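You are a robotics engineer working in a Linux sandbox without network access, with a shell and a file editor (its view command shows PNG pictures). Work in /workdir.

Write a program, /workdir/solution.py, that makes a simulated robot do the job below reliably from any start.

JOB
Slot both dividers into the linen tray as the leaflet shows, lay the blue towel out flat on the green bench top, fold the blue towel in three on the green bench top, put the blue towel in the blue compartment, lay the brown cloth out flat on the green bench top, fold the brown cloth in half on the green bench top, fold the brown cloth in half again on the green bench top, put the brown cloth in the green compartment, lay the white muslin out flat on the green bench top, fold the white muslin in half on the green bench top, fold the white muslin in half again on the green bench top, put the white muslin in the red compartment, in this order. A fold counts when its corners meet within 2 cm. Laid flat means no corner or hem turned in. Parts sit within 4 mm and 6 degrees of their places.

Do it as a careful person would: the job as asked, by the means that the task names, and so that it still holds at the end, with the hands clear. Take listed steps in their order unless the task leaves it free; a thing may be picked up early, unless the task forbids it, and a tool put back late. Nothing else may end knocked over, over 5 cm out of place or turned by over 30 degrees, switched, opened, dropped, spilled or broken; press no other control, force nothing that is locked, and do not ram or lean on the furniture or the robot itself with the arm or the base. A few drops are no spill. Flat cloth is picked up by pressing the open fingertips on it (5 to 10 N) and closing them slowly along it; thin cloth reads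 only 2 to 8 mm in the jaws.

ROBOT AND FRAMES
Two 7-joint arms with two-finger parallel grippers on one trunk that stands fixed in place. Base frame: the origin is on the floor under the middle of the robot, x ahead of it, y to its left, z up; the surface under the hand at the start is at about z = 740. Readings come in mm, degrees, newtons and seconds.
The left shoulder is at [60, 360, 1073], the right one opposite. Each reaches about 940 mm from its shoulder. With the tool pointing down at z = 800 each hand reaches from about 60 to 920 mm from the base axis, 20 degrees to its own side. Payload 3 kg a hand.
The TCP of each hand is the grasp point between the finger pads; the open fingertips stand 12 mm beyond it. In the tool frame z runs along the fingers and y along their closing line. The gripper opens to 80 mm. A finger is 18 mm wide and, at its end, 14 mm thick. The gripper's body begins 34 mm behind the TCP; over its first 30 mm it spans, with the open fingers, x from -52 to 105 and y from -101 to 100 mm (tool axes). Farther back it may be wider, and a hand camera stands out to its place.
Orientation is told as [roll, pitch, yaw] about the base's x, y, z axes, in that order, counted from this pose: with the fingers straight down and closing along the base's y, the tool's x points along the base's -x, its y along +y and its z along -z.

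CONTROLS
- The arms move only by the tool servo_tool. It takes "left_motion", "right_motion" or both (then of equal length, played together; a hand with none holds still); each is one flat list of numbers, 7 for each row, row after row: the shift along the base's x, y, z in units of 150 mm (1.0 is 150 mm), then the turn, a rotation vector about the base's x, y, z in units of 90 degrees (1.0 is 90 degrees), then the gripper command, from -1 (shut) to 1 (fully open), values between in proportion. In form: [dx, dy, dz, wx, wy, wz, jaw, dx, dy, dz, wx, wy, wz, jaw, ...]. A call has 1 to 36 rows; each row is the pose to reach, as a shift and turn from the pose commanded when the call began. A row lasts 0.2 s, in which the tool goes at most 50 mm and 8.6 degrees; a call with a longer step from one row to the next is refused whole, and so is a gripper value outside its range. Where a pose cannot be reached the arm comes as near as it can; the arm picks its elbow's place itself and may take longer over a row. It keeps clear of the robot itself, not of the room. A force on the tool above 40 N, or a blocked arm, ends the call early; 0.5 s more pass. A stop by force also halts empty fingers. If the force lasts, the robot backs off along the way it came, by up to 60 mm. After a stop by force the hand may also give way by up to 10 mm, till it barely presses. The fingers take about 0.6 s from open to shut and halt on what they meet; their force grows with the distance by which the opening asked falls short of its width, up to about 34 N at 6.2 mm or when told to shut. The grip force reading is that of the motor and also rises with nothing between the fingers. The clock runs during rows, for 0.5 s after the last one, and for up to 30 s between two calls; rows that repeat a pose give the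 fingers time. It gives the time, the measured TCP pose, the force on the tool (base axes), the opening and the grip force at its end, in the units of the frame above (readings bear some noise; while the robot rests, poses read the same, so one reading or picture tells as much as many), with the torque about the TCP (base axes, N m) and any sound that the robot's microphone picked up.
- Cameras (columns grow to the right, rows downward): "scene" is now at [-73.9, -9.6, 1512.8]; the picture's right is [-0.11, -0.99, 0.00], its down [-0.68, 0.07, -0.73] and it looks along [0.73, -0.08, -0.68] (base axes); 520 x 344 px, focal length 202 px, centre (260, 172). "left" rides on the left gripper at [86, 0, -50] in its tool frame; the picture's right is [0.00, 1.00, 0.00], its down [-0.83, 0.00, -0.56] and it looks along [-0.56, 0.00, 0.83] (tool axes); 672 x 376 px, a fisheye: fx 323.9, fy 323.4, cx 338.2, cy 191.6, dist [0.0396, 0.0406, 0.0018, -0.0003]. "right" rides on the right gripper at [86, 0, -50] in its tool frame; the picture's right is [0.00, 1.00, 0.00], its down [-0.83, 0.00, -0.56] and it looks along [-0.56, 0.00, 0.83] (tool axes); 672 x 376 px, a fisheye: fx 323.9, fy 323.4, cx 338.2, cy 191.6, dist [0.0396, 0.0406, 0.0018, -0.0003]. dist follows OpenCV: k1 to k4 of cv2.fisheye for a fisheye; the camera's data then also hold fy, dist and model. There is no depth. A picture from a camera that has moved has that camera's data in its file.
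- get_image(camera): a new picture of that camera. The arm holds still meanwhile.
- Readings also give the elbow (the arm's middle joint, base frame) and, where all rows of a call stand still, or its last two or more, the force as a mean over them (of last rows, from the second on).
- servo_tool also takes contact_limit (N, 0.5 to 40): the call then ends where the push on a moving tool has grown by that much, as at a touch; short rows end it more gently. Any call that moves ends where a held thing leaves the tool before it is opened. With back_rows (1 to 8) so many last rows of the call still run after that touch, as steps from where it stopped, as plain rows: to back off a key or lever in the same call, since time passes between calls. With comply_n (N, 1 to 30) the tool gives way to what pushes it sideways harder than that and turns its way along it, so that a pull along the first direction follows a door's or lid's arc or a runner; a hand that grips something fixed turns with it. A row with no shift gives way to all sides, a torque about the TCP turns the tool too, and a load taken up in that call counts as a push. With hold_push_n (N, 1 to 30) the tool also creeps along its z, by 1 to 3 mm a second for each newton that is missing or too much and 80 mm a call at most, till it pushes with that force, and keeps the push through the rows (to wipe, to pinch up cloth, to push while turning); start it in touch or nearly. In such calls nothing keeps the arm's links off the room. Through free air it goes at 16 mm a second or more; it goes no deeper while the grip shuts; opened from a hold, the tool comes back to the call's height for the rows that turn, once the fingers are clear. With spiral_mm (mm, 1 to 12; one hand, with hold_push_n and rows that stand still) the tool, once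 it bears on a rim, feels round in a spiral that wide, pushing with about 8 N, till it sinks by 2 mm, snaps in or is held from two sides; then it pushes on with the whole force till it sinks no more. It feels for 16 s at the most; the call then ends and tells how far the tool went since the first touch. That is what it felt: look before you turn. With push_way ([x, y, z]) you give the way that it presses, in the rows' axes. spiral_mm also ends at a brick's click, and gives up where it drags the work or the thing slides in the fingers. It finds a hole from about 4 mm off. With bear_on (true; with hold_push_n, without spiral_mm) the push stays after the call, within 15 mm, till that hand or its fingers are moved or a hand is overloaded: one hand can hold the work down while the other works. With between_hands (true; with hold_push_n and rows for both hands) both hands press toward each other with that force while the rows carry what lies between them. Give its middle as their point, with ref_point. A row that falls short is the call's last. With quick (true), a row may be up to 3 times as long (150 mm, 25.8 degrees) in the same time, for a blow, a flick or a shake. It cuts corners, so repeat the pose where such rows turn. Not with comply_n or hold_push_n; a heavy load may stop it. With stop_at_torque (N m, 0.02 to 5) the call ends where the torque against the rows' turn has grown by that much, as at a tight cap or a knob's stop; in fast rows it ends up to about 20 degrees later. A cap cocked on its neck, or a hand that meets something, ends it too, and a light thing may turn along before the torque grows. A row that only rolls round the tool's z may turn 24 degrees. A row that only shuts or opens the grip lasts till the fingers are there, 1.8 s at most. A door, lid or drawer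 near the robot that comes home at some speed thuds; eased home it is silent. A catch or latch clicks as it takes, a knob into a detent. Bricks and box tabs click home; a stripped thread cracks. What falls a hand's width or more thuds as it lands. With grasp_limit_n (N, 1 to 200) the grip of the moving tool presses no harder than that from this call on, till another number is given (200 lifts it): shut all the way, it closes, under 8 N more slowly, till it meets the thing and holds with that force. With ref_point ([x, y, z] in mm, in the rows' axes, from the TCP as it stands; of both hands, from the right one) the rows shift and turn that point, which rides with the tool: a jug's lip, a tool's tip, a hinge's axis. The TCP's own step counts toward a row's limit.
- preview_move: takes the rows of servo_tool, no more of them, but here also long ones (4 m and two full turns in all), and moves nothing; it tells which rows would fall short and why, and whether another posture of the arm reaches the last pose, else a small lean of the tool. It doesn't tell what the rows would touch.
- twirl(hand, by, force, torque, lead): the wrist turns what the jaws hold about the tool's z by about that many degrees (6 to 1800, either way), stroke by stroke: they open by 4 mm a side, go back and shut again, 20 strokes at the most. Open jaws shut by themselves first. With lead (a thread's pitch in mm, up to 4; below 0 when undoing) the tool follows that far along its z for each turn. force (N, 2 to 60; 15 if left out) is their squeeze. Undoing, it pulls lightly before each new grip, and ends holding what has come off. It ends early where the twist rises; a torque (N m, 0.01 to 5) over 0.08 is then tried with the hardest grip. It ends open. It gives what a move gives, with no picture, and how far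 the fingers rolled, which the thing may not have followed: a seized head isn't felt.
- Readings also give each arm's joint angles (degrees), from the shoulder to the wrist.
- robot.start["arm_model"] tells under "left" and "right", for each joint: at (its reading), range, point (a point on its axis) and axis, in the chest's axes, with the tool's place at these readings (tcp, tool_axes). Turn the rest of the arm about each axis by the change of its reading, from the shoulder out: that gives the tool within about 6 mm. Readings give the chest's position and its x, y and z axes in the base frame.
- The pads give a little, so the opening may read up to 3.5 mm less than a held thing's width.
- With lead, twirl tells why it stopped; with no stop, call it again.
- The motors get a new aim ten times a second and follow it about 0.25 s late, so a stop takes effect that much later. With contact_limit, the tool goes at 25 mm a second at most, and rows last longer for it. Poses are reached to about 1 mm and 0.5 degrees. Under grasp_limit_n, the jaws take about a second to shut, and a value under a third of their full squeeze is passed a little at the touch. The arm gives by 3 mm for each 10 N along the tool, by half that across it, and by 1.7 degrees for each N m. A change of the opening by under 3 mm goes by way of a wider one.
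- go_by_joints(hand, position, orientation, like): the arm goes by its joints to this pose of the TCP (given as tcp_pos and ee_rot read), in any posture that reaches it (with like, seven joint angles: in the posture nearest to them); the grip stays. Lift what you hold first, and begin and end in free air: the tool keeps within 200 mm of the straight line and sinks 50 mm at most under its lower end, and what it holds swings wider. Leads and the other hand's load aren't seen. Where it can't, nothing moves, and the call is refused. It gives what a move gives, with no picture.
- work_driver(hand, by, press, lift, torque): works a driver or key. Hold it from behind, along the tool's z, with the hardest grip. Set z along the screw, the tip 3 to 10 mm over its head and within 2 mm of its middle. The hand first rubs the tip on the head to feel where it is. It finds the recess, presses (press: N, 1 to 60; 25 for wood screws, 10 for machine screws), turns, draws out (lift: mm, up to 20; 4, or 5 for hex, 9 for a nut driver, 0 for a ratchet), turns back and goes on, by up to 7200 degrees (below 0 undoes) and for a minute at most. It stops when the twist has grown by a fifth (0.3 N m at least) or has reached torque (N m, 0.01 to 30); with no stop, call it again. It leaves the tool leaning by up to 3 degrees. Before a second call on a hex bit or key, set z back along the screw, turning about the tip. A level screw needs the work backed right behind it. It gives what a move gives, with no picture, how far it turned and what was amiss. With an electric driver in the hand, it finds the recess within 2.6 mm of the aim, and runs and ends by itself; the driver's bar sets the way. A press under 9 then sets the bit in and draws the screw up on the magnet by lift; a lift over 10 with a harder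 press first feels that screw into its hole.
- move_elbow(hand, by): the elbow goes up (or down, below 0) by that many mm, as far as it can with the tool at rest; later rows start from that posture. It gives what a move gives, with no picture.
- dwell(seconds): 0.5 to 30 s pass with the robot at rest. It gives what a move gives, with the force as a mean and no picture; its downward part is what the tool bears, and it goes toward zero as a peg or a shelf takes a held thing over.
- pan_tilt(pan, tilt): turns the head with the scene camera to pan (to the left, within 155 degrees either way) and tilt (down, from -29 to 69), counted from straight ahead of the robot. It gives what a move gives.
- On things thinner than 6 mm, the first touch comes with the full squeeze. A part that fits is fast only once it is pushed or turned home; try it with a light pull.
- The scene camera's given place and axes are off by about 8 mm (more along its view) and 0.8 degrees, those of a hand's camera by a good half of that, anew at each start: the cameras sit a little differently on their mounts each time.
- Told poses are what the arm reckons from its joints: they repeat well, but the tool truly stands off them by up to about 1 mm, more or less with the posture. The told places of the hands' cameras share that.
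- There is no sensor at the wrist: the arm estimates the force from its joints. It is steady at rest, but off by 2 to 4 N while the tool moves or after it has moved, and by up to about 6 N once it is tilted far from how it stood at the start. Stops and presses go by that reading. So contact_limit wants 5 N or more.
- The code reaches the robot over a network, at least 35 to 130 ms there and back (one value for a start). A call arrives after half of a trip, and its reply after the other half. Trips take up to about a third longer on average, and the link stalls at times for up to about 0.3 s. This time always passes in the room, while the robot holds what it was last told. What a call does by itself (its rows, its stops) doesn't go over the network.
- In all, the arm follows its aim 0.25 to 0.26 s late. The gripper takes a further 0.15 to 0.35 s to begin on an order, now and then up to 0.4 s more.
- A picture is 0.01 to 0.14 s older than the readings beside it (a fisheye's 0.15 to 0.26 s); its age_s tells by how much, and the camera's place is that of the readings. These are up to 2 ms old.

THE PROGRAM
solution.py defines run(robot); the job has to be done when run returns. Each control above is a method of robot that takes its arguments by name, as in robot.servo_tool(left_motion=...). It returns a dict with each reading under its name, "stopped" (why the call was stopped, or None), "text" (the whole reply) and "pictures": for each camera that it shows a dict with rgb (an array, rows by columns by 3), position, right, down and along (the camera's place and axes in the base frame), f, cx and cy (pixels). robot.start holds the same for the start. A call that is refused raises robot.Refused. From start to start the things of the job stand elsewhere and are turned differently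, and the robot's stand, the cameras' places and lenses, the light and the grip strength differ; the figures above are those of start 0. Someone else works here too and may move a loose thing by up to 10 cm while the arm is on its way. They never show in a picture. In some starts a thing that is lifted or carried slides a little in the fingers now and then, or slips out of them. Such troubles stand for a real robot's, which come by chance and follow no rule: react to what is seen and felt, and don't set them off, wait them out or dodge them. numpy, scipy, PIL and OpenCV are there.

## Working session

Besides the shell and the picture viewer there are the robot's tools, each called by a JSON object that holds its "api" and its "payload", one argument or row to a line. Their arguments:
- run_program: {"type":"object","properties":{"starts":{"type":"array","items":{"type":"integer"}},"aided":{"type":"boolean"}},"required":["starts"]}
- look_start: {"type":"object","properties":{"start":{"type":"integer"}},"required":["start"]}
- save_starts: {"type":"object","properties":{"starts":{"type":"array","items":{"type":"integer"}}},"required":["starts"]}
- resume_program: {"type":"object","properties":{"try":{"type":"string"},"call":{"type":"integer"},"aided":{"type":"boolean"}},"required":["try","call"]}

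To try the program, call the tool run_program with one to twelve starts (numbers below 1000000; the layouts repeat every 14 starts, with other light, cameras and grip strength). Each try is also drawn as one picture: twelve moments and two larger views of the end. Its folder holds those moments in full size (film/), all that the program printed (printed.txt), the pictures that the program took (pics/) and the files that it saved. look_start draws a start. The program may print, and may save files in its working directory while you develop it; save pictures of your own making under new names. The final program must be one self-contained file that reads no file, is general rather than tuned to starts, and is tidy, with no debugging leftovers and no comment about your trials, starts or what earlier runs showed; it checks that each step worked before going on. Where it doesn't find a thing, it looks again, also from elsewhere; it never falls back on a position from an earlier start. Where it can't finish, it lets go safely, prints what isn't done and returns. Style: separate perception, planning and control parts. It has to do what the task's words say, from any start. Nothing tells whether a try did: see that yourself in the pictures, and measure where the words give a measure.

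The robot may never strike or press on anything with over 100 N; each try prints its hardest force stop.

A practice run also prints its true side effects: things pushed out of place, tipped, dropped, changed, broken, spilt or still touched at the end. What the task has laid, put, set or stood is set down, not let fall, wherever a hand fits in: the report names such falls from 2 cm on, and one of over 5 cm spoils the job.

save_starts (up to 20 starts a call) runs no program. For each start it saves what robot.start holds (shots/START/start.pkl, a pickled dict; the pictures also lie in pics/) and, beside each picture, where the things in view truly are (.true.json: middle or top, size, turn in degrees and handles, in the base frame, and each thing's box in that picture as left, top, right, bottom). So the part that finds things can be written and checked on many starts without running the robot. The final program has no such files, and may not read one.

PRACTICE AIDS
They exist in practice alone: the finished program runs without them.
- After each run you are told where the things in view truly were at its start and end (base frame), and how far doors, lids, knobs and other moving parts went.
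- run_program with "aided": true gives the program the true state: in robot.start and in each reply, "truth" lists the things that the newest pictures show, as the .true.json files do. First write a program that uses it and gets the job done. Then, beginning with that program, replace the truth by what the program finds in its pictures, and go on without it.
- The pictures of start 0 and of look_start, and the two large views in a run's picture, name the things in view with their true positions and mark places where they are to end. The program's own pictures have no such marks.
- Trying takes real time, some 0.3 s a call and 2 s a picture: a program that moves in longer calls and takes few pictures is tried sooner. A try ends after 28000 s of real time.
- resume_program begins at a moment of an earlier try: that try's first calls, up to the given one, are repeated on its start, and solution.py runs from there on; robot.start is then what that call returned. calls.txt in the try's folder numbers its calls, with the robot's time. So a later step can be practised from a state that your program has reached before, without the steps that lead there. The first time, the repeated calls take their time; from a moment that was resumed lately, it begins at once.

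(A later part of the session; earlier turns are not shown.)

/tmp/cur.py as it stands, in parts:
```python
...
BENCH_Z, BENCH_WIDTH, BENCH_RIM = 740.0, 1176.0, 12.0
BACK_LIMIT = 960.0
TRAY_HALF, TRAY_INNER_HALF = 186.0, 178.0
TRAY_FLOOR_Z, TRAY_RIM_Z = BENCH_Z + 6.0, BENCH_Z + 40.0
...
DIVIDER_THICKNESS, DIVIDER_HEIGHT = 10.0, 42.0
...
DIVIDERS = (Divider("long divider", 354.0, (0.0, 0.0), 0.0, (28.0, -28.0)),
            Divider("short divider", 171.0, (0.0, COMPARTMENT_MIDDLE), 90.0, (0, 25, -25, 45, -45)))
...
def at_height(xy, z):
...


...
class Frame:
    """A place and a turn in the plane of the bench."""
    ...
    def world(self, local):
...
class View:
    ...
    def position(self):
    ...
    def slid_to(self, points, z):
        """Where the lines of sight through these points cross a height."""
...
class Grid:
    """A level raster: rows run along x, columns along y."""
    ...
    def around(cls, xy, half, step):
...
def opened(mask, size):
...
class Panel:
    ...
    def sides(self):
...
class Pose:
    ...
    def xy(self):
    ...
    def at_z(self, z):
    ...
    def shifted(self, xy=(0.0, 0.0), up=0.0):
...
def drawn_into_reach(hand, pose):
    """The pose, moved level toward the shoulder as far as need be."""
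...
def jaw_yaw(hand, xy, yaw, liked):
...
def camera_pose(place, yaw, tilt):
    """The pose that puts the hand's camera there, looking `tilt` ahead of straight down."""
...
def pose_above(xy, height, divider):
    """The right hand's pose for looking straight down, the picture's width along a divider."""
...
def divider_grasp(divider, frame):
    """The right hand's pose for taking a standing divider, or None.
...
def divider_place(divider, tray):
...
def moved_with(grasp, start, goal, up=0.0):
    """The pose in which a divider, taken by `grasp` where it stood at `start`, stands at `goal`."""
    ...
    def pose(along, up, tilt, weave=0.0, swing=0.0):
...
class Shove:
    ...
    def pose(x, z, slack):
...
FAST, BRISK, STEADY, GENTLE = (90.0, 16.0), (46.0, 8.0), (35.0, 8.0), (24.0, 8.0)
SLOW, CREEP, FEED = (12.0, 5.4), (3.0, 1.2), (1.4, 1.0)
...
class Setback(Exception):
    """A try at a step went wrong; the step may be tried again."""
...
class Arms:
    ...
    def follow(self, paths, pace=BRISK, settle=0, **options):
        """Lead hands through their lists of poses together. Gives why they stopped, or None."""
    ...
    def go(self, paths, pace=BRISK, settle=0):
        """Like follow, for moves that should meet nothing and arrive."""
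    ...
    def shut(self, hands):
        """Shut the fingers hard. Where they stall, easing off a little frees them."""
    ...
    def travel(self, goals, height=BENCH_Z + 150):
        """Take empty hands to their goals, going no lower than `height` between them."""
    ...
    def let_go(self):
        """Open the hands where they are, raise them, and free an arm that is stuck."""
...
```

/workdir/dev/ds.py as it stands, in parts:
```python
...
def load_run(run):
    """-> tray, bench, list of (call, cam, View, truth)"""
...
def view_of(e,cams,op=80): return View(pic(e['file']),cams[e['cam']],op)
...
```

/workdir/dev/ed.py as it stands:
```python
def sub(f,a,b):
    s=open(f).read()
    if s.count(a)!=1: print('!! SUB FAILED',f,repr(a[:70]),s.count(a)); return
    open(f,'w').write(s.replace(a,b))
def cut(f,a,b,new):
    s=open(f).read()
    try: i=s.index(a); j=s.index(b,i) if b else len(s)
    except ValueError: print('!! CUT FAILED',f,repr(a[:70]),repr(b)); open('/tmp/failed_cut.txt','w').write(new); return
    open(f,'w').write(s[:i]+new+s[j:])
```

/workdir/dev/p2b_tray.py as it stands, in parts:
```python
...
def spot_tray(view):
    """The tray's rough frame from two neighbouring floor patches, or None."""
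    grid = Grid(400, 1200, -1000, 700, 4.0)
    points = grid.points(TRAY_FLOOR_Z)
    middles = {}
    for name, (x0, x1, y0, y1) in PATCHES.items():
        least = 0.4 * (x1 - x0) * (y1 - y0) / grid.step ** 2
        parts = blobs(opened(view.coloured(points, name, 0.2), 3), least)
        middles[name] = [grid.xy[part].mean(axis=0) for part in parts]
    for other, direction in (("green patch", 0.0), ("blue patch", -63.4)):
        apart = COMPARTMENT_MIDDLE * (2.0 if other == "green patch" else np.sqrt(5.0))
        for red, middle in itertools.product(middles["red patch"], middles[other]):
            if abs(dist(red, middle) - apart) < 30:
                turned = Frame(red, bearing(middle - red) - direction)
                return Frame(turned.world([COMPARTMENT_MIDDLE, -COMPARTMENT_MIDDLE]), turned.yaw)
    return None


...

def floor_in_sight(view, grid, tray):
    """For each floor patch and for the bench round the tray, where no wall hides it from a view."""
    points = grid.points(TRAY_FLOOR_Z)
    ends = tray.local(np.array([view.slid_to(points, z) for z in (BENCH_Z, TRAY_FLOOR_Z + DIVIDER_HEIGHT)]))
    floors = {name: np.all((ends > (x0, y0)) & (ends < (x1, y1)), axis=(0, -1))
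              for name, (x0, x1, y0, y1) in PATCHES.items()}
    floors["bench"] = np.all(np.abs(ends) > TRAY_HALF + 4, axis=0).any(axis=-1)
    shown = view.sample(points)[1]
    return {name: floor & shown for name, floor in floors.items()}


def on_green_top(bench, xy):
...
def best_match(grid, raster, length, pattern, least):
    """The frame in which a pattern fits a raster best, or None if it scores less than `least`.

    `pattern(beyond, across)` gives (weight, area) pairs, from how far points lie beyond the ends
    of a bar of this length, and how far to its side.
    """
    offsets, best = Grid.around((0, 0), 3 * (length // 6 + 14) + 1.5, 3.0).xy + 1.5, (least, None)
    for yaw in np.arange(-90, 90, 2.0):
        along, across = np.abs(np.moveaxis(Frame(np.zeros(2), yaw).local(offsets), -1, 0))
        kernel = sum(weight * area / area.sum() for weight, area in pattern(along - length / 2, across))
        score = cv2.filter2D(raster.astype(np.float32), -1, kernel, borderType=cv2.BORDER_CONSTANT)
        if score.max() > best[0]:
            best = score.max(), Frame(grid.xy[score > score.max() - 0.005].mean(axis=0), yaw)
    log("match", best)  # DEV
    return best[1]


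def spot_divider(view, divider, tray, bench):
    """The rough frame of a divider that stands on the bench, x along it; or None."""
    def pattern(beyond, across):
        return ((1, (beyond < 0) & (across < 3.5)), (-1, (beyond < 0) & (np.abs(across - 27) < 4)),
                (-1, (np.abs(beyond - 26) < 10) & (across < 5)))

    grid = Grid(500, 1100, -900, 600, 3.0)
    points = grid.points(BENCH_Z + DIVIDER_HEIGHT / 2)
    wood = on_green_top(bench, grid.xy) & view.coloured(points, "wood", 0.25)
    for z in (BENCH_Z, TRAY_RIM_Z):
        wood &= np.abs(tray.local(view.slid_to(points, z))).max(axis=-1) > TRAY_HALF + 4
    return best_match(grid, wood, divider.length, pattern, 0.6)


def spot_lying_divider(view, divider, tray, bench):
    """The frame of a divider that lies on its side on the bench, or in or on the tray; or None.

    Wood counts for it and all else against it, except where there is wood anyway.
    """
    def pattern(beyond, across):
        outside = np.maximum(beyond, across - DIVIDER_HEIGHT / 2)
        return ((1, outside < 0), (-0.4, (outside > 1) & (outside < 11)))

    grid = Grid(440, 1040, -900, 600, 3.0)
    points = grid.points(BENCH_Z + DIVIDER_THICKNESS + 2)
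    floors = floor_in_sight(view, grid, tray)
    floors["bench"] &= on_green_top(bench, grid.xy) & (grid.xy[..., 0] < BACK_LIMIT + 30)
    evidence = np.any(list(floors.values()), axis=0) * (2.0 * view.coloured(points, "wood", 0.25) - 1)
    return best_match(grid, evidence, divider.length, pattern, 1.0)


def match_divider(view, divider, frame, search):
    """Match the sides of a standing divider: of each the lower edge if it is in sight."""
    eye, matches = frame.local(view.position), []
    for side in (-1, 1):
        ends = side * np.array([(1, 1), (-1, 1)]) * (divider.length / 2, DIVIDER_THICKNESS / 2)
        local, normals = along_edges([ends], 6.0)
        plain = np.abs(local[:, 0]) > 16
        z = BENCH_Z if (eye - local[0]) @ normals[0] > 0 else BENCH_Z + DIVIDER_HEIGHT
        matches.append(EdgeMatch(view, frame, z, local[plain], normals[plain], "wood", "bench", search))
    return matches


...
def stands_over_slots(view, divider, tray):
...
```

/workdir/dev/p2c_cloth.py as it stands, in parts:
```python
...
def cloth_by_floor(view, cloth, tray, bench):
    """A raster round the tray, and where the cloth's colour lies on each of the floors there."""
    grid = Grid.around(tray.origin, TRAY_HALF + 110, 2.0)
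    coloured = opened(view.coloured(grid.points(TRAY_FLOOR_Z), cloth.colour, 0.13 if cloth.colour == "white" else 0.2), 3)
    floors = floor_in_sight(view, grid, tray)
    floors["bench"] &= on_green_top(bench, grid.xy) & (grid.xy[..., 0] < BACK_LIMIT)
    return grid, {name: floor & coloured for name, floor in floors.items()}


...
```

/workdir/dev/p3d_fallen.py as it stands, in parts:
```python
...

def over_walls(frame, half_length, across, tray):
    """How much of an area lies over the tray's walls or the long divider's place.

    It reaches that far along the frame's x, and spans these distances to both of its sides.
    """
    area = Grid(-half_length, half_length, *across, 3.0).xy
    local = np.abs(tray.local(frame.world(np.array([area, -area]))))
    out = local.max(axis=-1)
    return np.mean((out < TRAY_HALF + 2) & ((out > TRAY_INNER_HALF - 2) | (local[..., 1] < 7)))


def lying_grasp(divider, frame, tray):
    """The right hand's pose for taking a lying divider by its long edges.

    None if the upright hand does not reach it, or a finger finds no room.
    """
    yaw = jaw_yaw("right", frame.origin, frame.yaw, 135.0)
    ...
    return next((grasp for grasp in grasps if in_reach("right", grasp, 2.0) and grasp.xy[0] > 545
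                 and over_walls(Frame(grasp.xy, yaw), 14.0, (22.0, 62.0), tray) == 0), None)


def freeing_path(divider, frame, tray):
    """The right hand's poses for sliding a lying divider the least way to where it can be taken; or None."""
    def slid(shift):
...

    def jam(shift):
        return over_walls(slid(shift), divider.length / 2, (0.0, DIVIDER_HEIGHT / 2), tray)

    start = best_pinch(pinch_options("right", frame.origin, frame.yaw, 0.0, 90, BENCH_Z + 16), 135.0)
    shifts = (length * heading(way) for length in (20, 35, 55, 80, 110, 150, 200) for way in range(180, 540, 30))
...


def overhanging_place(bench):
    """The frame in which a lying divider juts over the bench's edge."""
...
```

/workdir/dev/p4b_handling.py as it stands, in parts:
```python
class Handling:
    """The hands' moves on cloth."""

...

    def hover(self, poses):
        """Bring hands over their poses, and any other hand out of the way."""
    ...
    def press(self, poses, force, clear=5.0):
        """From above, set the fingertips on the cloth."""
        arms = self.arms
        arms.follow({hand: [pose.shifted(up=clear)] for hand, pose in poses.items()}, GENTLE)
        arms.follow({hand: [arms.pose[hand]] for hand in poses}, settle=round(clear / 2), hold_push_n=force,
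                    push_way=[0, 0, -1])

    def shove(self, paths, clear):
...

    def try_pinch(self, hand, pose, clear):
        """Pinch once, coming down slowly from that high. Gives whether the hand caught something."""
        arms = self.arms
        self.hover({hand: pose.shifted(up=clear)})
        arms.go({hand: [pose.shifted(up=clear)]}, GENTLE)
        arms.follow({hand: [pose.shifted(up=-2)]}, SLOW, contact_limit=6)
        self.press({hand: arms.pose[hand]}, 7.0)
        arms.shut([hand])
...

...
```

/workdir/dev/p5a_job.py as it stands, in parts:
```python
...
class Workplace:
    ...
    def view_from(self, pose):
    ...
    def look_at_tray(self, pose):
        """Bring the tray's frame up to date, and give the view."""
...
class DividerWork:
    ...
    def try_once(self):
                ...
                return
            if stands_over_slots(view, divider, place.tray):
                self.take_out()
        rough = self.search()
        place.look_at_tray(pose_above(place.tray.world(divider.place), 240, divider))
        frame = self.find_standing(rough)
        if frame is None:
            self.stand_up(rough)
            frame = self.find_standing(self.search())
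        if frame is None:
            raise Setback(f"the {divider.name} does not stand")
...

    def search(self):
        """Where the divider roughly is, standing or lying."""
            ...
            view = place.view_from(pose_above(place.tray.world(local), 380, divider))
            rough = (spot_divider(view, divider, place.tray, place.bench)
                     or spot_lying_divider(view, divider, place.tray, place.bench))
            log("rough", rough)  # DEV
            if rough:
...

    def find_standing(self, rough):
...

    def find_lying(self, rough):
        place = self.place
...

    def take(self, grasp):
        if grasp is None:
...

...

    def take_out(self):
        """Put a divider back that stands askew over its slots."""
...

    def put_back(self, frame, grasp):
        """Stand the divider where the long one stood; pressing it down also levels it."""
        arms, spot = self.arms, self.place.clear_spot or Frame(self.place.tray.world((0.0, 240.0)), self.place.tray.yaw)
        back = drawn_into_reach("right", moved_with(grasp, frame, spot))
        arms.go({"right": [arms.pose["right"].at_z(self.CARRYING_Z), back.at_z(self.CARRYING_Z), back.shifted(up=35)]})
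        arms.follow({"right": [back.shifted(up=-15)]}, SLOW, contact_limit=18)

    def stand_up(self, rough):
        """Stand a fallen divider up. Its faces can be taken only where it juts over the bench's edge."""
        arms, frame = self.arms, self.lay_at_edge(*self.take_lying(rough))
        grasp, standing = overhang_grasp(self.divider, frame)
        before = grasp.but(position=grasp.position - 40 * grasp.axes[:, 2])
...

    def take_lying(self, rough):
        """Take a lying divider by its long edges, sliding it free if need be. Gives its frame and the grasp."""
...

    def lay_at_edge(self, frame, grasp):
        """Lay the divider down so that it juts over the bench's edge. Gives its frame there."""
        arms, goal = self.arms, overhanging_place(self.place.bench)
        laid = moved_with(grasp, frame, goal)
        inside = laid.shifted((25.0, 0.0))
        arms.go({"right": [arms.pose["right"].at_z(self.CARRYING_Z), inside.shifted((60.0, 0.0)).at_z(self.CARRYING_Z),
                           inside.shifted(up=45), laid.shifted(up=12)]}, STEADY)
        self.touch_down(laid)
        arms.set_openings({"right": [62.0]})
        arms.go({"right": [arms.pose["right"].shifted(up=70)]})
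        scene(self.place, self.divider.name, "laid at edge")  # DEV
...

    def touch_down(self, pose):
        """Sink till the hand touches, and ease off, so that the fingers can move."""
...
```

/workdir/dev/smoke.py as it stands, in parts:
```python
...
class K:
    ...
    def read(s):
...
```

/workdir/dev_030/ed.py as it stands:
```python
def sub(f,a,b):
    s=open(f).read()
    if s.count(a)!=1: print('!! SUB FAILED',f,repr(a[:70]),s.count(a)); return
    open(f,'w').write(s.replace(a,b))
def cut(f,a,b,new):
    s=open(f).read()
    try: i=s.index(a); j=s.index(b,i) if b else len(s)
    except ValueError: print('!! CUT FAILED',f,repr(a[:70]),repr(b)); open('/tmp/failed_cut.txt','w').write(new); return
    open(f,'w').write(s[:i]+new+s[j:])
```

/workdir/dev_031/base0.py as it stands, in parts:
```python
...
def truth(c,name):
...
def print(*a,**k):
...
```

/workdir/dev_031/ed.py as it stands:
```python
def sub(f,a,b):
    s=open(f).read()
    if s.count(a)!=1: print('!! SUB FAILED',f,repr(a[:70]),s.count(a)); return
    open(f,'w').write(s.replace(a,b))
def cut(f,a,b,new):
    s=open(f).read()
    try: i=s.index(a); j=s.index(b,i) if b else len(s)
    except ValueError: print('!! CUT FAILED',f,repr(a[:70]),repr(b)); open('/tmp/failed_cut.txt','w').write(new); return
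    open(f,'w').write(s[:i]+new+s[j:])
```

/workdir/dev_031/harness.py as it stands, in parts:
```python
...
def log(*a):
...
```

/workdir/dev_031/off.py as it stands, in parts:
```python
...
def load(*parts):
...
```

```bash
cd /workdir/dev; cat > /tmp/x.py <<'EOF'
from ed import *
sub('p2b_tray.py','''def floor_in_sight(view, grid, tray):
    """For each floor patch and for the bench round the tray, where no wall hides it from a view."""
    points = grid.points(TRAY_FLOOR_Z)
''','''def floor_in_sight(view, points, tray):
    """For each floor patch and for the bench round the tray, behind which points no wall hides it."""
''')
sub('p2c_cloth.py','''    coloured = opened(view.coloured(grid.points(TRAY_FLOOR_Z), cloth.colour, 0.13 if cloth.colour == "white" else 0.2), 3)
    floors = floor_in_sight(view, grid, tray)
''','''    points = grid.points(TRAY_FLOOR_Z)
    coloured = opened(view.coloured(points, cloth.colour, 0.13 if cloth.colour == "white" else 0.2), 3)
    floors = floor_in_sight(view, points, tray)
''')
sub('p2b_tray.py','''    wood = on_green_top(bench, grid.xy) & view.coloured(points, "wood", 0.25)
    for z in (BENCH_Z, TRAY_RIM_Z):
        wood &= np.abs(tray.local(view.slid_to(points, z))).max(axis=-1) > TRAY_HALF + 4
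''','''    wood = view.coloured(points, "wood", 0.25) & on_green_top(bench, view.slid_to(points, BENCH_Z))
    for z in (BENCH_Z, TRAY_RIM_Z):
        wood &= np.abs(tray.local(view.slid_to(points, z))).max(axis=-1) > TRAY_HALF + 4
''')
cut('p2b_tray.py','def spot_lying_divider','def match_divider','''def spot_fallen_divider(view, divider, tray, bench, lying):
    """The frame of a divider that lies on its side anywhere, or is upright in the tray; or None.

    Wood counts for it and all else against it, except where there is wood anyway.
    """
    def pattern(beyond, across):
        outside = np.maximum(beyond, across - width / 2)
        return ((1, outside < 0), (-0.4, (outside > margin) & (outside < margin + 10)))

    if lying:
        grid, height, width, margin = Grid(440, 1040, -900, 600, 3.0), 12.0, DIVIDER_HEIGHT, 1.0
    else:
        grid, height, width, margin = Grid.around(tray.origin, TRAY_HALF + 130, 3.0), 45.0, DIVIDER_THICKNESS, 18.0
    points = grid.points(BENCH_Z + height)
    floors = floor_in_sight(view, points, tray)
    floors["bench"] &= on_green_top(bench, view.slid_to(points, BENCH_Z)) & (grid.xy[..., 0] < BACK_LIMIT + 30)
    evidence = np.any(list(floors.values()), axis=0) * (2.0 * view.coloured(points, "wood", 0.25) - 1)
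    return best_match(grid, evidence, divider.length, pattern, 0.95 if lying else 0.85)


''')
cut('p3d_fallen.py','def over_walls','def lying_grasp','''def over_walls(frame, half_length, across, tray, divider):
    """How much of an area lies over the walls that the tray has before this divider is in.

    The area reaches that far along the frame's x, and spans these distances to both of its sides.
    """
    area = Grid(-half_length, half_length, *across, 3.0).xy
    local = np.abs(tray.local(frame.world(np.array([area, -area]))))
    out, long_divider = local.max(axis=-1), (local[..., 1] < 7) & (divider is DIVIDERS[1])
    return np.mean((out < TRAY_HALF + 2) & ((out > TRAY_INNER_HALF - 2) | long_divider))


''')
sub('p3d_fallen.py','(22.0, 62.0), tray) == 0','(22.0, 52.0), tray, divider) == 0')
sub('p3d_fallen.py','(0.0, DIVIDER_HEIGHT / 2), tray)','(0.0, DIVIDER_HEIGHT / 2), tray, divider)')
sub('p3d_fallen.py','0.0, 90, BENCH_Z + 16), 135.0)','0.0, 90, BENCH_Z + 8), 135.0)')
cut('p5a_job.py','            if stands_over_slots(view, divider, place.tray):','        if frame is None:\n            raise Setback(f"the {divider.name} does not stand")','''            if stands_over_slots(view, divider, place.tray):
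                self.rescue(divider_place(divider, place.tray))
        rough = self.search()
        place.look_at_tray(pose_above(place.tray.world(divider.place), 240, divider))
        frame = self.find_standing(rough)
        if frame is None and self.handled:
            self.rescue(rough)
            frame = self.find_standing(self.search())
''')
sub('p5a_job.py','''            rough = (spot_divider(view, divider, place.tray, place.bench)
                     or spot_lying_divider(view, divider, place.tray, place.bench))
''','''            rough = (spot_divider(view, divider, place.tray, place.bench)
                     or self.handled and (self.spot_fallen(view, True) or self.spot_fallen(view, False)))
''')
cut('p5a_job.py','    def find_lying','    def take(self','''    def spot_fallen(self, view, lying):
        frame = spot_fallen_divider(view, self.divider, self.place.tray, self.place.bench, lying)
        log("fallen", lying, frame, truth(self.divider.name))  # DEV
        return frame

''')
cut('p5a_job.py','    def take_out','    def put_back','''    def rescue(self, rough):
        """Stand the divider on the bench again, whether it has fallen over or is askew in the tray."""
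        place, divider = self.place, self.divider
        for _ in range(4):
            yaw = jaw_yaw("right", rough.origin, rough.yaw + 90.0, 90.0)
            view = place.view_from(camera_pose(at_height(rough.origin, BENCH_Z + 320), yaw, 3.0))
            frame = self.spot_fallen(view, True)
            if frame is None:
                return self.take_out(self.spot_fallen(view, False) or rough)
            grasp = lying_grasp(divider, frame, place.tray)
            if grasp:
                return self.stand_up(frame, grasp)
            path = freeing_path(divider, frame, place.tray)
            if path is None:
                break
            Handling(self.arms).slide("right", *path)
            rough = Frame(path[-1].xy, frame.yaw)
        raise Setback(f"the {divider.name} lies where it cannot be taken")

    def take_out(self, frame):
        """Put a divider back that is upright in the tray, at whatever height it has come to rest."""
        arms, grasp = self.arms, divider_grasp(self.divider, frame)
        if grasp is None or np.abs(self.place.tray.local(frame.origin)).max() > TRAY_HALF + 30:
            raise Setback(f"the {self.divider.name} is no longer where it was")
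        Handling(arms).feel_down("right", grasp.shifted(up=14), 50.0)
        arms.go({"right": [arms.pose["right"].shifted(up=1.5)]})
        arms.shut(["right"])
        if not 6 < arms.width("right") < 13:
            raise Setback(f"the fingers missed the {self.divider.name} in the tray")
        self.put_back(frame, grasp)
        arms.let_go()

''')
sub('p5a_job.py','''        arms, spot = self.arms, self.place.clear_spot or Frame(self.place.tray.world((0.0, 240.0)), self.place.tray.yaw)
        back = drawn_into_reach("right", moved_with(grasp, frame, spot))
        arms.go({"right": [arms.pose["right"].at_z(self.CARRYING_Z), back.at_z(self.CARRYING_Z), back.shifted(up=35)]})
        arms.follow({"right": [back.shifted(up=-15)]}, SLOW, contact_limit=18)
''','''        arms = self.arms
        back = drawn_into_reach("right", moved_with(grasp, frame, self.place.clear_spot))
        arms.go({"right": [arms.pose["right"].at_z(self.CARRYING_Z), back.at_z(self.CARRYING_Z), back.shifted(up=35)]})
        arms.follow({"right": [back.shifted(up=-20)]}, SLOW, contact_limit=18)
''')
sub('p5a_job.py','''    def stand_up(self, rough):
        """Stand a fallen divider up. Its faces can be taken only where it juts over the bench's edge."""
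        arms, frame = self.arms, self.lay_at_edge(*self.take_lying(rough))
''','''    def stand_up(self, lying, grasp):
        """Stand a fallen divider up. Its faces can be taken only where it juts over the bench's edge."""
        arms, frame = self.arms, self.lay_at_edge(lying, grasp)
''')
cut('p5a_job.py','    def take_lying','        laid = moved_with','''    def lay_at_edge(self, frame, grasp):
        """Take a lying divider by its long edges, and lay it over the bench's edge. Gives its frame there."""
        arms, goal = self.arms, overhanging_place(self.place.bench)
        arms.travel({"right": grasp.shifted(up=90)})
        arms.go({"right": [grasp.shifted(up=50)]}, GENTLE)
        self.touch_down(grasp)
        arms.shut(["right"])
        if abs(arms.width("right") - DIVIDER_HEIGHT) > 5:
            raise Setback(f"the fingers missed the lying {self.divider.name}")
''')
sub('p4b_handling.py','''    def try_pinch(self, hand, pose, clear):
        """Pinch once, coming down slowly from that high. Gives whether the hand caught something."""
        arms = self.arms
        self.hover({hand: pose.shifted(up=clear)})
        arms.go({hand: [pose.shifted(up=clear)]}, GENTLE)
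        arms.follow({hand: [pose.shifted(up=-2)]}, SLOW, contact_limit=6)
''','''    def feel_down(self, hand, pose, clear):
        """From that high, sink slowly to a pose, or till the hand touches."""
        self.hover({hand: pose.shifted(up=clear)})
        self.arms.go({hand: [pose.shifted(up=clear)]}, GENTLE)
        self.arms.follow({hand: [pose.shifted(up=-2)]}, SLOW, contact_limit=6)

    def slide(self, hand, start, end):
        """Slide a stiff thing of unknown height under the fingertips."""
        arms, pressing = self.arms, {"hold_push_n": 8.0, "push_way": [0, 0, -1]}
        self.feel_down(hand, start, 45.0)
        arms.follow({hand: [arms.pose[hand]]}, settle=4, **pressing)
        arms.follow({hand: [end.at_z(arms.pose[hand].position[2])]}, SLOW, settle=1, **pressing)
        arms.go({hand: [drawn_into_reach(hand, arms.pose[hand].shifted(up=60))]})

    def try_pinch(self, hand, pose, clear):
        """Pinch once, coming down slowly from that high. Gives whether the hand caught something."""
        arms = self.arms
        self.feel_down(hand, pose, clear)
''')
sub('p4b_handling.py','"""The hands\' moves on cloth."""','"""The hands\' moves on what lies flat."""')
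EOF
PYTHONPATH=. python3 /tmp/x.py; cat offcal.py | head -50; sed -n 1,40p p3b_cloth.py | grep -n "def pinch_options" -A22; grep -n "def pinch_options" -A24 p3b_cloth.py; grep -n "def fingertip_depth" -A6 p3b_cloth.py
```

```text
# rebuilds cal.pkl for clean runs, and lists the folds
import sys
exec(open('/workdir/dev/ds.py').read())
exec(open('/workdir/dev/final_036.py').read())
def files_of(run):
    return [f for f in sorted(glob.glob(f'{run}/pics/*.png'),key=lambda f:int(os.path.basename(f).split('_')[0])) if not os.path.basename(f).startswith('000')]
def times_of(run): return [float(l.split()[1]) for l in open(f'{run}/calls.txt') if 'get_image' in l]
def make(run):
    if os.path.exists(run+'/cal.pkl'): return
    cams={h:Camera() for h in HANDS}
    views=[View(pic(f),cams[f[:-4].split('_')[-1]],80) for f in files_of(run)[:12]]
    for h,v in zip(HANDS,views): cams[h].learn_cast(v)
    tray,bench=spot_tray(views[1]),spot_bench(views[0])
    tray,bench,err=calibrate(views,list(cams.values()),tray,bench)
    print(run,tray,bench,err)
    pickle.dump((tray.__dict__,bench.__dict__,{h:c.__dict__ for h,c in cams.items()}),open(run+'/cal.pkl','wb'))
if __name__=='__main__':
    from multiprocessing import Pool
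    Pool(4).map(make,sorted(glob.glob(f'/workdir/runs/{sys.argv[1]}_start*')))
18:def pinch_options(hand, xy, yaw, opening, play=0, floor=BENCH_Z):
19-    """(Awkwardness, pose) for the ways to set both fingertips on a spot, closing across `yaw`.
20-
21-    The closing line may be turned by `play` degrees. For far spots the hand leans across it.
22-    """
23-    options = []
24-    for turn in np.arange(-play, play + 1, 15.0):
25-        for usable in jaw_yaws(hand, xy, yaw + turn):
26-            ahead = heading(usable) * np.sign(heading(usable) @ (xy - SHOULDER[hand][:2]))
27-            upright = Pose(at_height(xy, floor + FINGERTIP), usable, opening=opening)
28-            pose = leant_to_reach(hand, upright, ahead, most=40.0, margin=2.0)
29-            if pose:
30-                pose = pose.at_z(floor + fingertip_depth(pose))
31-                if underside(pose)[:, 2].min() > floor + 6:
32-                    options.append((np.linalg.norm(pose.lean) / 25 + abs(turn) / 45, pose))
33-    return options
34-
35-
36-def best_pinch(options, liked):
37-    """Of such options, the pose that is least awkward and needs least turning from `liked`."""
38-    return min(options, key=lambda o: o[0] + abs(o[1].yaw - liked) / 900, default=(0, None))[1]
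39-
40-
18:def pinch_options(hand, xy, yaw, opening, play=0, floor=BENCH_Z):
19-    """(Awkwardness, pose) for the ways to set both fingertips on a spot, closing across `yaw`.
20-
21-    The closing line may be turned by `play` degrees. For far spots the hand leans across it.
22-    """
23-    options = []
24-    for turn in np.arange(-play, play + 1, 15.0):
25-        for usable in jaw_yaws(hand, xy, yaw + turn):
26-            ahead = heading(usable) * np.sign(heading(usable) @ (xy - SHOULDER[hand][:2]))
27-            upright = Pose(at_height(xy, floor + FINGERTIP), usable, opening=opening)
28-            pose = leant_to_reach(hand, upright, ahead, most=40.0, margin=2.0)
29-            if pose:
30-                pose = pose.at_z(floor + fingertip_depth(pose))
31-                if underside(pose)[:, 2].min() > floor + 6:
32-                    options.append((np.linalg.norm(pose.lean) / 25 + abs(turn) / 45, pose))
33-    return options
34-
35-
36-def best_pinch(options, liked):
37-    """Of such options, the pose that is least awkward and needs least turning from `liked`."""
38-    return min(options, key=lambda o: o[0] + abs(o[1].yaw - liked) / 900, default=(0, None))[1]
39-
40-
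41-def reaching(hand, pose):
42-    """The pose with the lean that it needs, else moved toward the shoulder; clear of the bench."""
12:def fingertip_depth(pose):
13-    """How far the lowest edge of the fingertips lies below the TCP."""
14-    lean = np.radians(np.linalg.norm(pose.lean))
15-    return FINGERTIP * np.cos(lean) + 9.0 * np.sin(lean)
16-
17-
18-def pinch_options(hand, xy, yaw, opening, play=0, floor=BENCH_Z):
```

```bash
cd /workdir/dev; cat > t_ly.py <<'EOF'
import sys
__name__='x'
exec(open('/workdir/dev/offcal.py').read())
def log(*a): global LAST; LAST=a[1][0]
load('p2b_tray')
_bm=best_match
def best_match(g,r,l,p,least): return _bm(g,r,l,p,0.0)
def one(job):
    run,di,nums=job; out=[]
    tray,bench,cams,es=load_run('/workdir/runs/'+run)
    if di: tray=Frame(tray.origin+[10 if run[-1] in '46' else 4,0],tray.yaw)
    es=[e for e in es if 'right' in e['file']]
    i=[k for k,e in enumerate(es) if int(e['file'].split('/')[-1][:3])>=nums][0]
    for e in es[i:i+5]:
        v=view_of(e,cams); s=''
        for fn in (partial(spot_divider,v,DIVIDERS[di],tray,bench),partial(spot_fallen_divider,v,DIVIDERS[di],tray,bench,True),partial(spot_fallen_divider,v,DIVIDERS[di],tray,bench,False)):
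            f=fn(); s+=' | %.2f %s %s'%(LAST,f and f.origin.round(0),f and f.yaw)
        out.append(f"{run} {e['file'][-13:-10]} {v.position.round()}{s}")
    return out
import multiprocessing as mp, __main__
__main__.one=one; one.__module__='__main__'
for o in mp.Pool(4).map(one,[('037_start2',0,56),('037_start8',0,40),('037_start105',0,52),('037_start10',0,44),('037_start3',1,109),('037_start4',1,91),('037_start9',1,90),('037_start111',0,25),('037_start0',0,52)]): print('\n'.join(o)); print()
EOF
time python3 t_ly.py 2>&1 | tail -60; grep DROPPED ../runs/037_start{0,8,105}/log.txt
```

```text
037_start2 056 [ 631. -418. 1063.] | 0.59 [ 915. -186.] 62.0 | 0.45 [ 736. -524.] 0.0 | 0.99 [ 763. -511.] 0.0
037_start2 058 [ 782. -276. 1113.] | 0.43 [812. -20.] 2.0 | 0.35 [ 786. -402.] 0.0 | 0.33 [ 772. -389.] -2.0
037_start2 061 [ 752. -576.  972.] | 0.18 [ 991. -492.] 26.0 | 0.30 [ 762. -492.] 0.0 | 0.59 [ 832. -503.] 2.0
037_start2 063 [ 546. -327. 1008.] | 0.50 [ 908. -196.] 64.0 | 0.43 [ 954. -114.] 66.0 | 0.26 [ 751. -393.] -2.0
037_start2 065 [ 550. -325. 1053.] | 0.42 [776.  94.] 52.0 | 0.51 [810. 144.] 54.0 | 0.27 [ 578. -555.] -90.0

037_start8 043 [ 625. -421. 1064.] | 0.34 [1056. -214.] 64.0 | 0.50 [893. -87.] -62.0 | 0.62 [ 729. -428.] 2.0
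037_start8 045 [ 791. -282. 1115.] | 0.52 [ 903. -152.] -56.0 | 0.51 [ 786. -440.] 0.0 | 0.93 [ 772. -422.] 0.0
037_start8 048 [ 761. -582.  975.] | 0.14 [1019. -432.] 20.0 | 0.13 [ 986. -586.] -90.0 | 0.28 [ 772. -576.] 0.0
037_start8 050 [ 555. -328. 1010.] | 0.28 [ 924. -158.] -88.0 | 0.44 [ 744. -448.] 0.0 | 0.74 [ 756. -434.] 0.0
037_start8 053 [ 549. -328. 1055.] | 0.41 [764.  62.] 56.0 | 0.55 [804. 122.] 52.0 | 0.28 [ 580. -555.] -90.0

037_start105 056 [ 629. -418. 1070.] | 0.41 [1062. -200.] 64.0 | 0.55 [888. -83.] -76.0 | 0.98 [ 763. -512.] 0.0
037_start105 058 [ 787. -277. 1120.] | 0.62 [ 904. -170.] -72.0 | 0.46 [876. -86.] -70.0 | 0.33 [ 773. -390.] -2.0
037_start105 061 [ 756. -577.  980.] | 0.18 [1040. -463.] -84.0 | 0.34 [ 803. -501.] 0.0 | 0.71 [ 772. -515.] -6.0
037_start105 063 [ 548. -321. 1014.] | 0.28 [ 909. -203.] 88.0 | 0.43 [874. -87.] -72.0 | 0.27 [ 751. -392.] 0.0
037_start105 066 [ 551. -322. 1060.] | 0.50 [763.  64.] 50.0 | 0.43 [810. 128.] 52.0 | 0.27 [ 580. -555.] -90.0

037_start10 044 [ 620. -418. 1068.] | 0.42 [ 908. -206.] -82.0 | 0.82 [ 737. -621.] 2.0 | 1.04 [ 760. -604.] 0.0
037_start10 055 [ 620. -417. 1069.] | 0.43 [ 909. -210.] -82.0 | 0.81 [ 737. -621.] 2.0 | 1.04 [ 760. -604.] 0.0
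037_start10 067 [ 621. -418. 1070.] | 0.43 [ 909. -207.] -80.0 | 0.82 [ 737. -621.] 2.0 | 1.04 [ 760. -604.] 0.0
037_start10 078 [ 620. -418. 1069.] | 0.42 [ 909. -207.] -82.0 | 0.82 [ 737. -621.] 2.0 | 1.04 [ 760. -604.] 0.0
037_start10 090 [ 621. -417. 1069.] | 0.42 [ 909. -210.] -82.0 | 0.82 [ 737. -621.] 2.0 | 1.04 [ 760. -604.] 0.0

037_start3 109 [ 627. -404. 1075.] | 0.86 [1073. -153.] 72.0 | 1.07 [ 815. -330.] -58.0 | 1.10 [ 796. -341.] -58.0
037_start3 113 [ 888. -273. 1126.] | 0.69 [1052. -150.] 82.0 | 0.95 [ 800. -336.] -74.0 | 0.99 [ 808. -329.] -72.0
037_start3 115 [ 767. -482.  987.] | 0.66 [ 802. -321.] -60.0 | 0.94 [ 815. -330.] -58.0 | 0.91 [ 817. -356.] -46.0
037_start3 117 [ 923. -713.  987.] | 0.14 [1069. -417.] -78.0 | 0.19 [ 872. -398.] 0.0 | 0.34 [ 940. -608.] 88.0
037_start3 120 [ 832. -693. 1067.] | 0.00 None None | 0.27 [ 832. -567.] 0.0 | 0.27 [ 802. -584.] 2.0

037_start4 091 [ 634. -411. 1077.] | 0.69 [1033. -120.] 62.0 | 1.06 [ 728. -471.] -90.0 | 1.02 [ 717. -487.] 88.0
037_start4 095 [ 882. -279. 1126.] | 0.58 [1028. -100.] 74.0 | 0.86 [815.  90.] 30.0 | 0.34 [ 869. -388.] -2.0
037_start4 097 [ 762. -488.  986.] | 0.00 None None | 0.98 [ 731. -490.] -88.0 | 0.99 [ 734. -486.] 88.0
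037_start4 100 [ 548.  278. 1021.] | 0.00 None None | 0.17 [730.  90.] -80.0 | 0.00 None None
037_start4 103 [ 467.  185. 1066.] | 0.00 None None | 0.16 [ 704. -149.] -50.0 | 0.07 [ 652. -291.] 0.0

037_start9 090 [ 621. -308. 1074.] | 0.99 [ 845. -105.] 64.0 | 1.22 [ 854. -100.] 60.0 | 0.35 [ 765. -294.] -2.0
037_start9 094 [ 883. -174. 1127.] | 0.99 [860. -99.] 60.0 | 1.35 [860. -96.] 60.0 | 0.34 [ 863. -288.] -2.0
037_start9 096 [ 764. -383.  987.] | 0.94 [ 851. -117.] 58.0 | 1.23 [ 854. -105.] 60.0 | 0.47 [ 847. -161.] 44.0
037_start9 098 [ 865.  -99. 1022.] | 0.97 [858. -98.] 60.0 | 1.34 [860. -96.] 60.0 | 0.28 [ 937. -341.] -88.0
037_start9 101 [ 863. -101. 1066.] | 0.98 [860. -96.] 60.0 | 1.35 [860. -96.] 60.0 | 0.27 [ 789. -281.] -2.0

037_start111 025 [ 785. -277. 1123.] | 1.00 [ 758. -342.] 4.0 | 0.29 [ 786. -402.] 0.0 | 1.29 [ 763. -337.] 4.0
037_start111 028 [ 754. -579.  983.] | 0.13 [1029. -413.] 28.0 | 0.14 [ 803. -570.] 0.0 | 0.28 [ 771. -575.] 0.0
037_start111 030 [ 762. -342.  983.] | 0.99 [ 758. -340.] 4.0 | 0.23 [ 802. -402.] 0.0 | 1.22 [ 757. -340.] 4.0
037_start111 045 [ 621. -414. 1072.] | 0.60 [ 896. -230.] 50.0 | 0.33 [ 973. -149.] 50.0 | 0.27 [ 586. -713.] -90.0
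037_start111 049 [ 878. -277. 1124.] | 0.51 [ 909. -215.] 56.0 | 0.42 [773.  -8.] 52.0 | 0.30 [ 933. -551.] -90.0

037_start0 057 [ 631. -410. 1073.] | 0.58 [ 820. -266.] -4.0 | 0.92 [ 838. -263.] -4.0 | 0.96 [ 792. -281.] 0.0
037_start0 059 [ 782. -268. 1121.] | 0.93 [ 796. -270.] -6.0 | 1.24 [ 780. -267.] -6.0 | 1.18 [ 787. -275.] -4.0
037_start0 062 [ 752. -570.  981.] | 0.21 [ 930. -466.] 18.0 | 0.14 [ 803. -570.] 0.0 | 0.28 [ 772. -574.] 0.0
037_start0 064 [ 792. -264. 1016.] | 0.90 [ 794. -270.] -6.0 | 1.21 [ 779. -267.] -6.0 | 1.15 [ 790. -275.] -4.0
037_start0 066 [ 793. -264. 1061.] | 0.92 [ 796. -270.] -6.0 | 1.23 [ 779. -267.] -6.0 | 1.16 [ 789. -275.] -4.0

../runs/037_start0/log.txt:[ 43    52s w   90] DROPPED {'centre': [780.0, -268.0, 771.0], 'yaw': -157.0, 'tilt': 86}
../runs/037_start8/log.txt:[ 32    38s w   70] DROPPED {'centre': [759.0, -425.0, 784.0], 'yaw': -89.0, 'tilt': 6}
../runs/037_start105/log.txt:[ 42    55s w   91] DROPPED {'centre': [749.0, -513.0, 784.0], 'yaw': -91.0, 'tilt': 6}
real	0m34.476s
user	1m1.132s
sys	0m0.745s
```

```bash
cd /workdir/dev; cat > /tmp/x.py <<'EOF'
from ed import *
sub('p2b_tray.py','''    Wood counts for it and all else against it, except where there is wood anyway.
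''','''    It shows as a bar of wood with none round it. What is of wood anyway is left out.
''')
sub('p2b_tray.py','(-0.4, (outside > margin)','(-1, (outside > margin)')
sub('p2b_tray.py','''    evidence = np.any(list(floors.values()), axis=0) * (2.0 * view.coloured(points, "wood", 0.25) - 1)
    return best_match(grid, evidence, divider.length, pattern, 0.95 if lying else 0.85)
''','''    wood = np.any(list(floors.values()), axis=0) & view.coloured(points, "wood", 0.25)
    return best_match(grid, wood, divider.length, pattern, 0.6)
''')
sub('p2b_tray.py','Grid(500, 1100, -900, 600, 3.0)','Grid(500, BACK_LIMIT + 45, -900, 600, 3.0)')
sub('p2b_tray.py','''    return best_match(grid, wood, divider.length, pattern, 0.6)


def spot_fallen''','''    return best_match(grid, wood, divider.length, pattern, 0.7)


def spot_fallen''')
sub('p2b_tray.py','12.0, DIVIDER_HEIGHT, 1.0','12.0, DIVIDER_HEIGHT, 4.0')
EOF
PYTHONPATH=. python3 /tmp/x.py; time python3 t_ly.py 2>&1 | tail -60
```

```text
037_start2 056 [ 631. -418. 1063.] | 0.59 [ 915. -186.] 62.0 | 0.48 [ 750. -524.] 0.0 | 0.75 [ 740. -511.] -2.0
037_start2 058 [ 782. -276. 1113.] | 0.43 [812. -20.] 2.0 | 0.31 [807. -19.] 0.0 | 0.06 [ 929. -271.] -4.0
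037_start2 061 [ 752. -576.  972.] | 0.15 [ 923. -524.] 26.0 | 0.27 [ 788. -498.] 0.0 | 0.42 [ 836. -505.] 2.0
037_start2 063 [ 546. -327. 1008.] | 0.50 [ 908. -196.] 64.0 | 0.43 [ 921. -186.] 68.0 | 0.14 [ 849. -270.] 2.0
037_start2 065 [ 550. -325. 1053.] | 0.42 [776.  94.] 52.0 | 0.45 [771.  93.] 54.0 | 0.18 [ 639. -520.] -14.0

037_start8 043 [ 625. -421. 1064.] | 0.29 [ 931. -164.] -64.0 | 0.36 [ 930. -170.] -64.0 | 0.61 [ 741. -428.] 2.0
037_start8 045 [ 791. -282. 1115.] | 0.52 [ 903. -152.] -56.0 | 0.62 [ 758. -442.] 0.0 | 0.80 [ 760. -429.] -2.0
037_start8 048 [ 761. -582.  975.] | 0.00 None None | 0.01 [ 787. -417.] 0.0 | 0.05 [ 790. -443.] 0.0
037_start8 050 [ 555. -328. 1010.] | 0.28 [ 924. -158.] -88.0 | 0.49 [ 754. -442.] 0.0 | 0.64 [ 735. -430.] -2.0
037_start8 053 [ 549. -328. 1055.] | 0.41 [764.  62.] 56.0 | 0.43 [767.  78.] 54.0 | 0.13 [ 607. -431.] -2.0

037_start105 056 [ 629. -418. 1070.] | 0.34 [ 924. -252.] -74.0 | 0.52 [ 752. -528.] 0.0 | 0.75 [ 742. -519.] 2.0
037_start105 058 [ 787. -277. 1120.] | 0.62 [ 904. -170.] -72.0 | 0.44 [ 889. -143.] -72.0 | 0.00 None None
037_start105 061 [ 756. -577.  980.] | 0.00 None None | 0.34 [ 760. -506.] 0.0 | 0.56 [ 758. -518.] -2.0
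037_start105 063 [ 548. -321. 1014.] | 0.28 [ 909. -203.] 88.0 | 0.29 [ 921. -250.] -90.0 | 0.03 [ 856. -489.] 0.0
037_start105 066 [ 551. -322. 1060.] | 0.50 [763.  64.] 50.0 | 0.46 [765.  73.] 52.0 | 0.16 [ 611. -525.] -2.0

037_start10 044 [ 620. -418. 1068.] | 0.42 [ 908. -206.] -82.0 | 0.73 [ 750. -628.] 0.0 | 0.86 [ 736. -605.] 2.0
037_start10 055 [ 620. -417. 1069.] | 0.43 [ 909. -210.] -82.0 | 0.73 [ 750. -628.] 0.0 | 0.86 [ 736. -605.] 2.0
037_start10 067 [ 621. -418. 1070.] | 0.43 [ 909. -207.] -80.0 | 0.73 [ 750. -630.] 0.0 | 0.86 [ 736. -605.] 2.0
037_start10 078 [ 620. -418. 1069.] | 0.42 [ 909. -207.] -82.0 | 0.73 [ 750. -628.] 0.0 | 0.86 [ 736. -605.] 2.0
037_start10 090 [ 621. -417. 1069.] | 0.42 [ 909. -210.] -82.0 | 0.73 [ 750. -628.] 0.0 | 0.86 [ 736. -605.] 2.0

037_start3 109 [ 627. -404. 1075.] | 0.76 [ 797. -312.] -58.0 | 0.83 [ 815. -333.] -58.0 | 0.82 [ 796. -341.] -58.0
037_start3 113 [ 888. -273. 1126.] | 0.66 [ 798. -320.] -72.0 | 0.78 [ 792. -314.] -72.0 | 0.73 [ 809. -337.] -74.0
037_start3 115 [ 767. -482.  987.] | 0.66 [ 802. -321.] -60.0 | 0.72 [ 803. -315.] -60.0 | 0.65 [ 799. -334.] -46.0
037_start3 117 [ 923. -713.  987.] | 0.11 [ 796. -352.] -14.0 | 0.00 [ 738. -152.] 0.0 | 0.00 None None
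037_start3 120 [ 832. -693. 1067.] | 0.00 None None | 0.00 None None | 0.00 None None

037_start4 091 [ 634. -411. 1077.] | 0.34 [820. -61.] -8.0 | 0.89 [ 728. -477.] -90.0 | 0.83 [ 720. -472.] -88.0
037_start4 095 [ 882. -279. 1126.] | 0.44 [768.   4.] -48.0 | 0.49 [784.  -2.] -42.0 | 0.01 [ 989. -353.] -90.0
037_start4 097 [ 762. -488.  986.] | 0.00 None None | 0.86 [ 731. -490.] -90.0 | 0.80 [ 735. -485.] -88.0
037_start4 100 [ 548.  278. 1021.] | 0.00 None None | 0.00 None None | 0.00 None None
037_start4 103 [ 467.  185. 1066.] | 0.00 None None | 0.00 None None | 0.00 None None

037_start9 090 [ 621. -308. 1074.] | 0.99 [ 845. -105.] 64.0 | 0.91 [ 854. -100.] 60.0 | 0.28 [ 754. -197.] 26.0
037_start9 094 [ 883. -174. 1127.] | 0.99 [860. -99.] 60.0 | 0.98 [860. -96.] 60.0 | 0.26 [ 834. -165.] -2.0
037_start9 096 [ 764. -383.  987.] | 0.94 [ 851. -117.] 58.0 | 0.92 [ 854. -105.] 60.0 | 0.41 [ 825. -182.] 44.0
037_start9 098 [ 865.  -99. 1022.] | 0.97 [858. -98.] 60.0 | 0.97 [860. -96.] 60.0 | 0.08 [ 835. -164.] 0.0
037_start9 101 [ 863. -101. 1066.] | 0.98 [860. -96.] 60.0 | 0.98 [860. -96.] 60.0 | 0.11 [ 834. -164.] 0.0

037_start111 025 [ 785. -277. 1123.] | 1.00 [ 758. -342.] 4.0 | 0.42 [ 765. -343.] 0.0 | 0.97 [ 760. -338.] 4.0
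037_start111 028 [ 754. -579.  983.] | 0.00 None None | 0.00 None None | 0.00 None None
037_start111 030 [ 762. -342.  983.] | 0.99 [ 758. -340.] 4.0 | 0.37 [ 753. -341.] 0.0 | 0.94 [ 760. -340.] 4.0
037_start111 045 [ 621. -414. 1072.] | 0.60 [ 916. -207.] 50.0 | 0.35 [ 928. -198.] 56.0 | 0.16 [ 733. -361.] 34.0
037_start111 049 [ 878. -277. 1124.] | 0.51 [ 910. -213.] 56.0 | 0.24 [842.  49.] -64.0 | 0.10 [ 823. -379.] 66.0

037_start0 057 [ 631. -410. 1073.] | 0.58 [ 840. -267.] -4.0 | 0.73 [ 836. -262.] -4.0 | 0.82 [ 822. -278.] -2.0
037_start0 059 [ 782. -268. 1121.] | 0.93 [ 796. -270.] -6.0 | 0.90 [ 802. -270.] -6.0 | 0.97 [ 792. -275.] -4.0
037_start0 062 [ 752. -570.  981.] | 0.10 [ 998. -483.] 86.0 | 0.00 None None | 0.04 [ 975. -448.] -90.0
037_start0 064 [ 792. -264. 1016.] | 0.90 [ 794. -270.] -6.0 | 0.88 [ 812. -273.] -6.0 | 0.96 [ 796. -275.] -4.0
037_start0 066 [ 793. -264. 1061.] | 0.92 [ 796. -270.] -6.0 | 0.89 [ 796. -269.] -6.0 | 0.97 [ 793. -275.] -4.0

real	0m29.901s
user	0m54.353s
sys	0m0.494s
```

```bash
cd /workdir/dev; cat > /tmp/x.py <<'EOF'
from ed import *
sub('p2b_tray.py','score > score.max() - 0.005','score > score.max() - 0.025')
sub('p2b_tray.py','12.0, DIVIDER_HEIGHT, 4.0','12.0, DIVIDER_HEIGHT, 3.0')
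sub('p2b_tray.py','return best_match(grid, wood, divider.length, pattern, 0.6)','return best_match(grid, wood, divider.length, pattern, 0.63 if lying else 0.55)')
sub('p5a_job.py','''        if not 6 < arms.width("right") < 13:
            raise Setback(f"the fingers missed the {self.divider.name} in the tray")''','''        if not 6 < arms.width("right") < 25:
            raise Setback(f"the fingers missed the {self.divider.name} in the tray")''')
sub('p5a_job.py','''        if not 6 < arms.width("right") < 13:
            Handling(arms).leave_edge''','''        if not 6 < arms.width("right") < 25:
            Handling(arms).leave_edge''')
EOF
PYTHONPATH=. python3 /tmp/x.py; time python3 t_ly.py 2>&1 | grep "start0\|start111\|start9\|start4 09\|start2 056\|start8 045\|start105 056"
```

```text
037_start2 056 [ 631. -418. 1063.] | 0.59 [ 915. -186.] 62.0 | 0.48 [ 750. -524.] 0.0 | 0.75 [ 739. -512.] -2.0
037_start8 045 [ 791. -282. 1115.] | 0.52 [ 900. -148.] -56.0 | 0.62 [ 758. -442.] 0.0 | 0.80 [ 759. -428.] -2.0
037_start105 056 [ 629. -418. 1070.] | 0.34 [ 903. -175.] -74.0 | 0.52 [ 752. -528.] 0.0 | 0.75 [ 745. -517.] 2.0
037_start4 091 [ 634. -411. 1077.] | 0.34 [813. -60.] -8.0 | 0.89 [ 729. -479.] -90.0 | 0.83 [ 719. -472.] -88.0
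037_start4 095 [ 882. -279. 1126.] | 0.44 [770.   4.] -48.0 | 0.47 [781.   0.] -44.0 | 0.01 [ 764. -576.] -90.0
037_start4 097 [ 762. -488.  986.] | 0.00 None None | 0.86 [ 730. -484.] -90.0 | 0.80 [ 736. -485.] -88.0
037_start9 090 [ 621. -308. 1074.] | 0.99 [ 847. -106.] 64.0 | 0.91 [ 853. -101.] 60.0 | 0.28 [ 767. -191.] 26.0
037_start9 094 [ 883. -174. 1127.] | 0.99 [860. -99.] 60.0 | 0.98 [859. -98.] 60.0 | 0.26 [ 834. -165.] -2.0
037_start9 096 [ 764. -383.  987.] | 0.94 [ 850. -119.] 58.0 | 0.92 [ 854. -106.] 60.0 | 0.41 [ 824. -183.] 44.0
037_start9 098 [ 865.  -99. 1022.] | 0.97 [859. -97.] 60.0 | 0.97 [858. -98.] 60.0 | 0.08 [ 837. -163.] 0.0
037_start9 101 [ 863. -101. 1066.] | 0.98 [860. -96.] 60.0 | 0.98 [859. -96.] 60.0 | 0.11 [ 834. -163.] 0.0
037_start111 025 [ 785. -277. 1123.] | 1.00 [ 757. -342.] 4.0 | 0.42 [ 757. -343.] 0.0 | 0.97 [ 759. -338.] 4.0
037_start111 028 [ 754. -579.  983.] | 0.00 None None | 0.00 None None | 0.00 None None
037_start111 030 [ 762. -342.  983.] | 0.99 [ 758. -340.] 4.0 | 0.37 [ 757. -341.] 0.0 | 0.94 [ 757. -341.] 4.0
037_start111 045 [ 621. -414. 1072.] | 0.60 [ 916. -207.] 50.0 | 0.35 [ 924. -203.] 56.0 | 0.16 [ 805. -313.] 34.0
037_start111 049 [ 878. -277. 1124.] | 0.51 [ 912. -211.] 56.0 | 0.23 [831.  73.] -64.0 | 0.10 [ 828. -367.] 66.0
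037_start0 057 [ 631. -410. 1073.] | 0.58 [ 837. -267.] -4.0 | 0.68 [ 840. -262.] -4.0 | 0.82 [ 825. -280.] -2.0
037_start0 059 [ 782. -268. 1121.] | 0.93 [ 792. -270.] -6.0 | 0.89 [ 790. -268.] -6.0 | 0.97 [ 793. -275.] -4.0
037_start0 062 [ 752. -570.  981.] | 0.10 [ 997. -481.] 86.0 | 0.00 None None | 0.04 [ 973. -451.] -90.0
037_start0 064 [ 792. -264. 1016.] | 0.90 [ 796. -270.] -6.0 | 0.85 [ 796. -270.] -6.0 | 0.96 [ 797. -275.] -4.0
037_start0 066 [ 793. -264. 1061.] | 0.92 [ 792. -270.] -6.0 | 0.87 [ 791. -268.] -6.0 | 0.97 [ 794. -274.] -4.0
real	0m28.328s
user	0m52.311s
sys	0m0.487s
```

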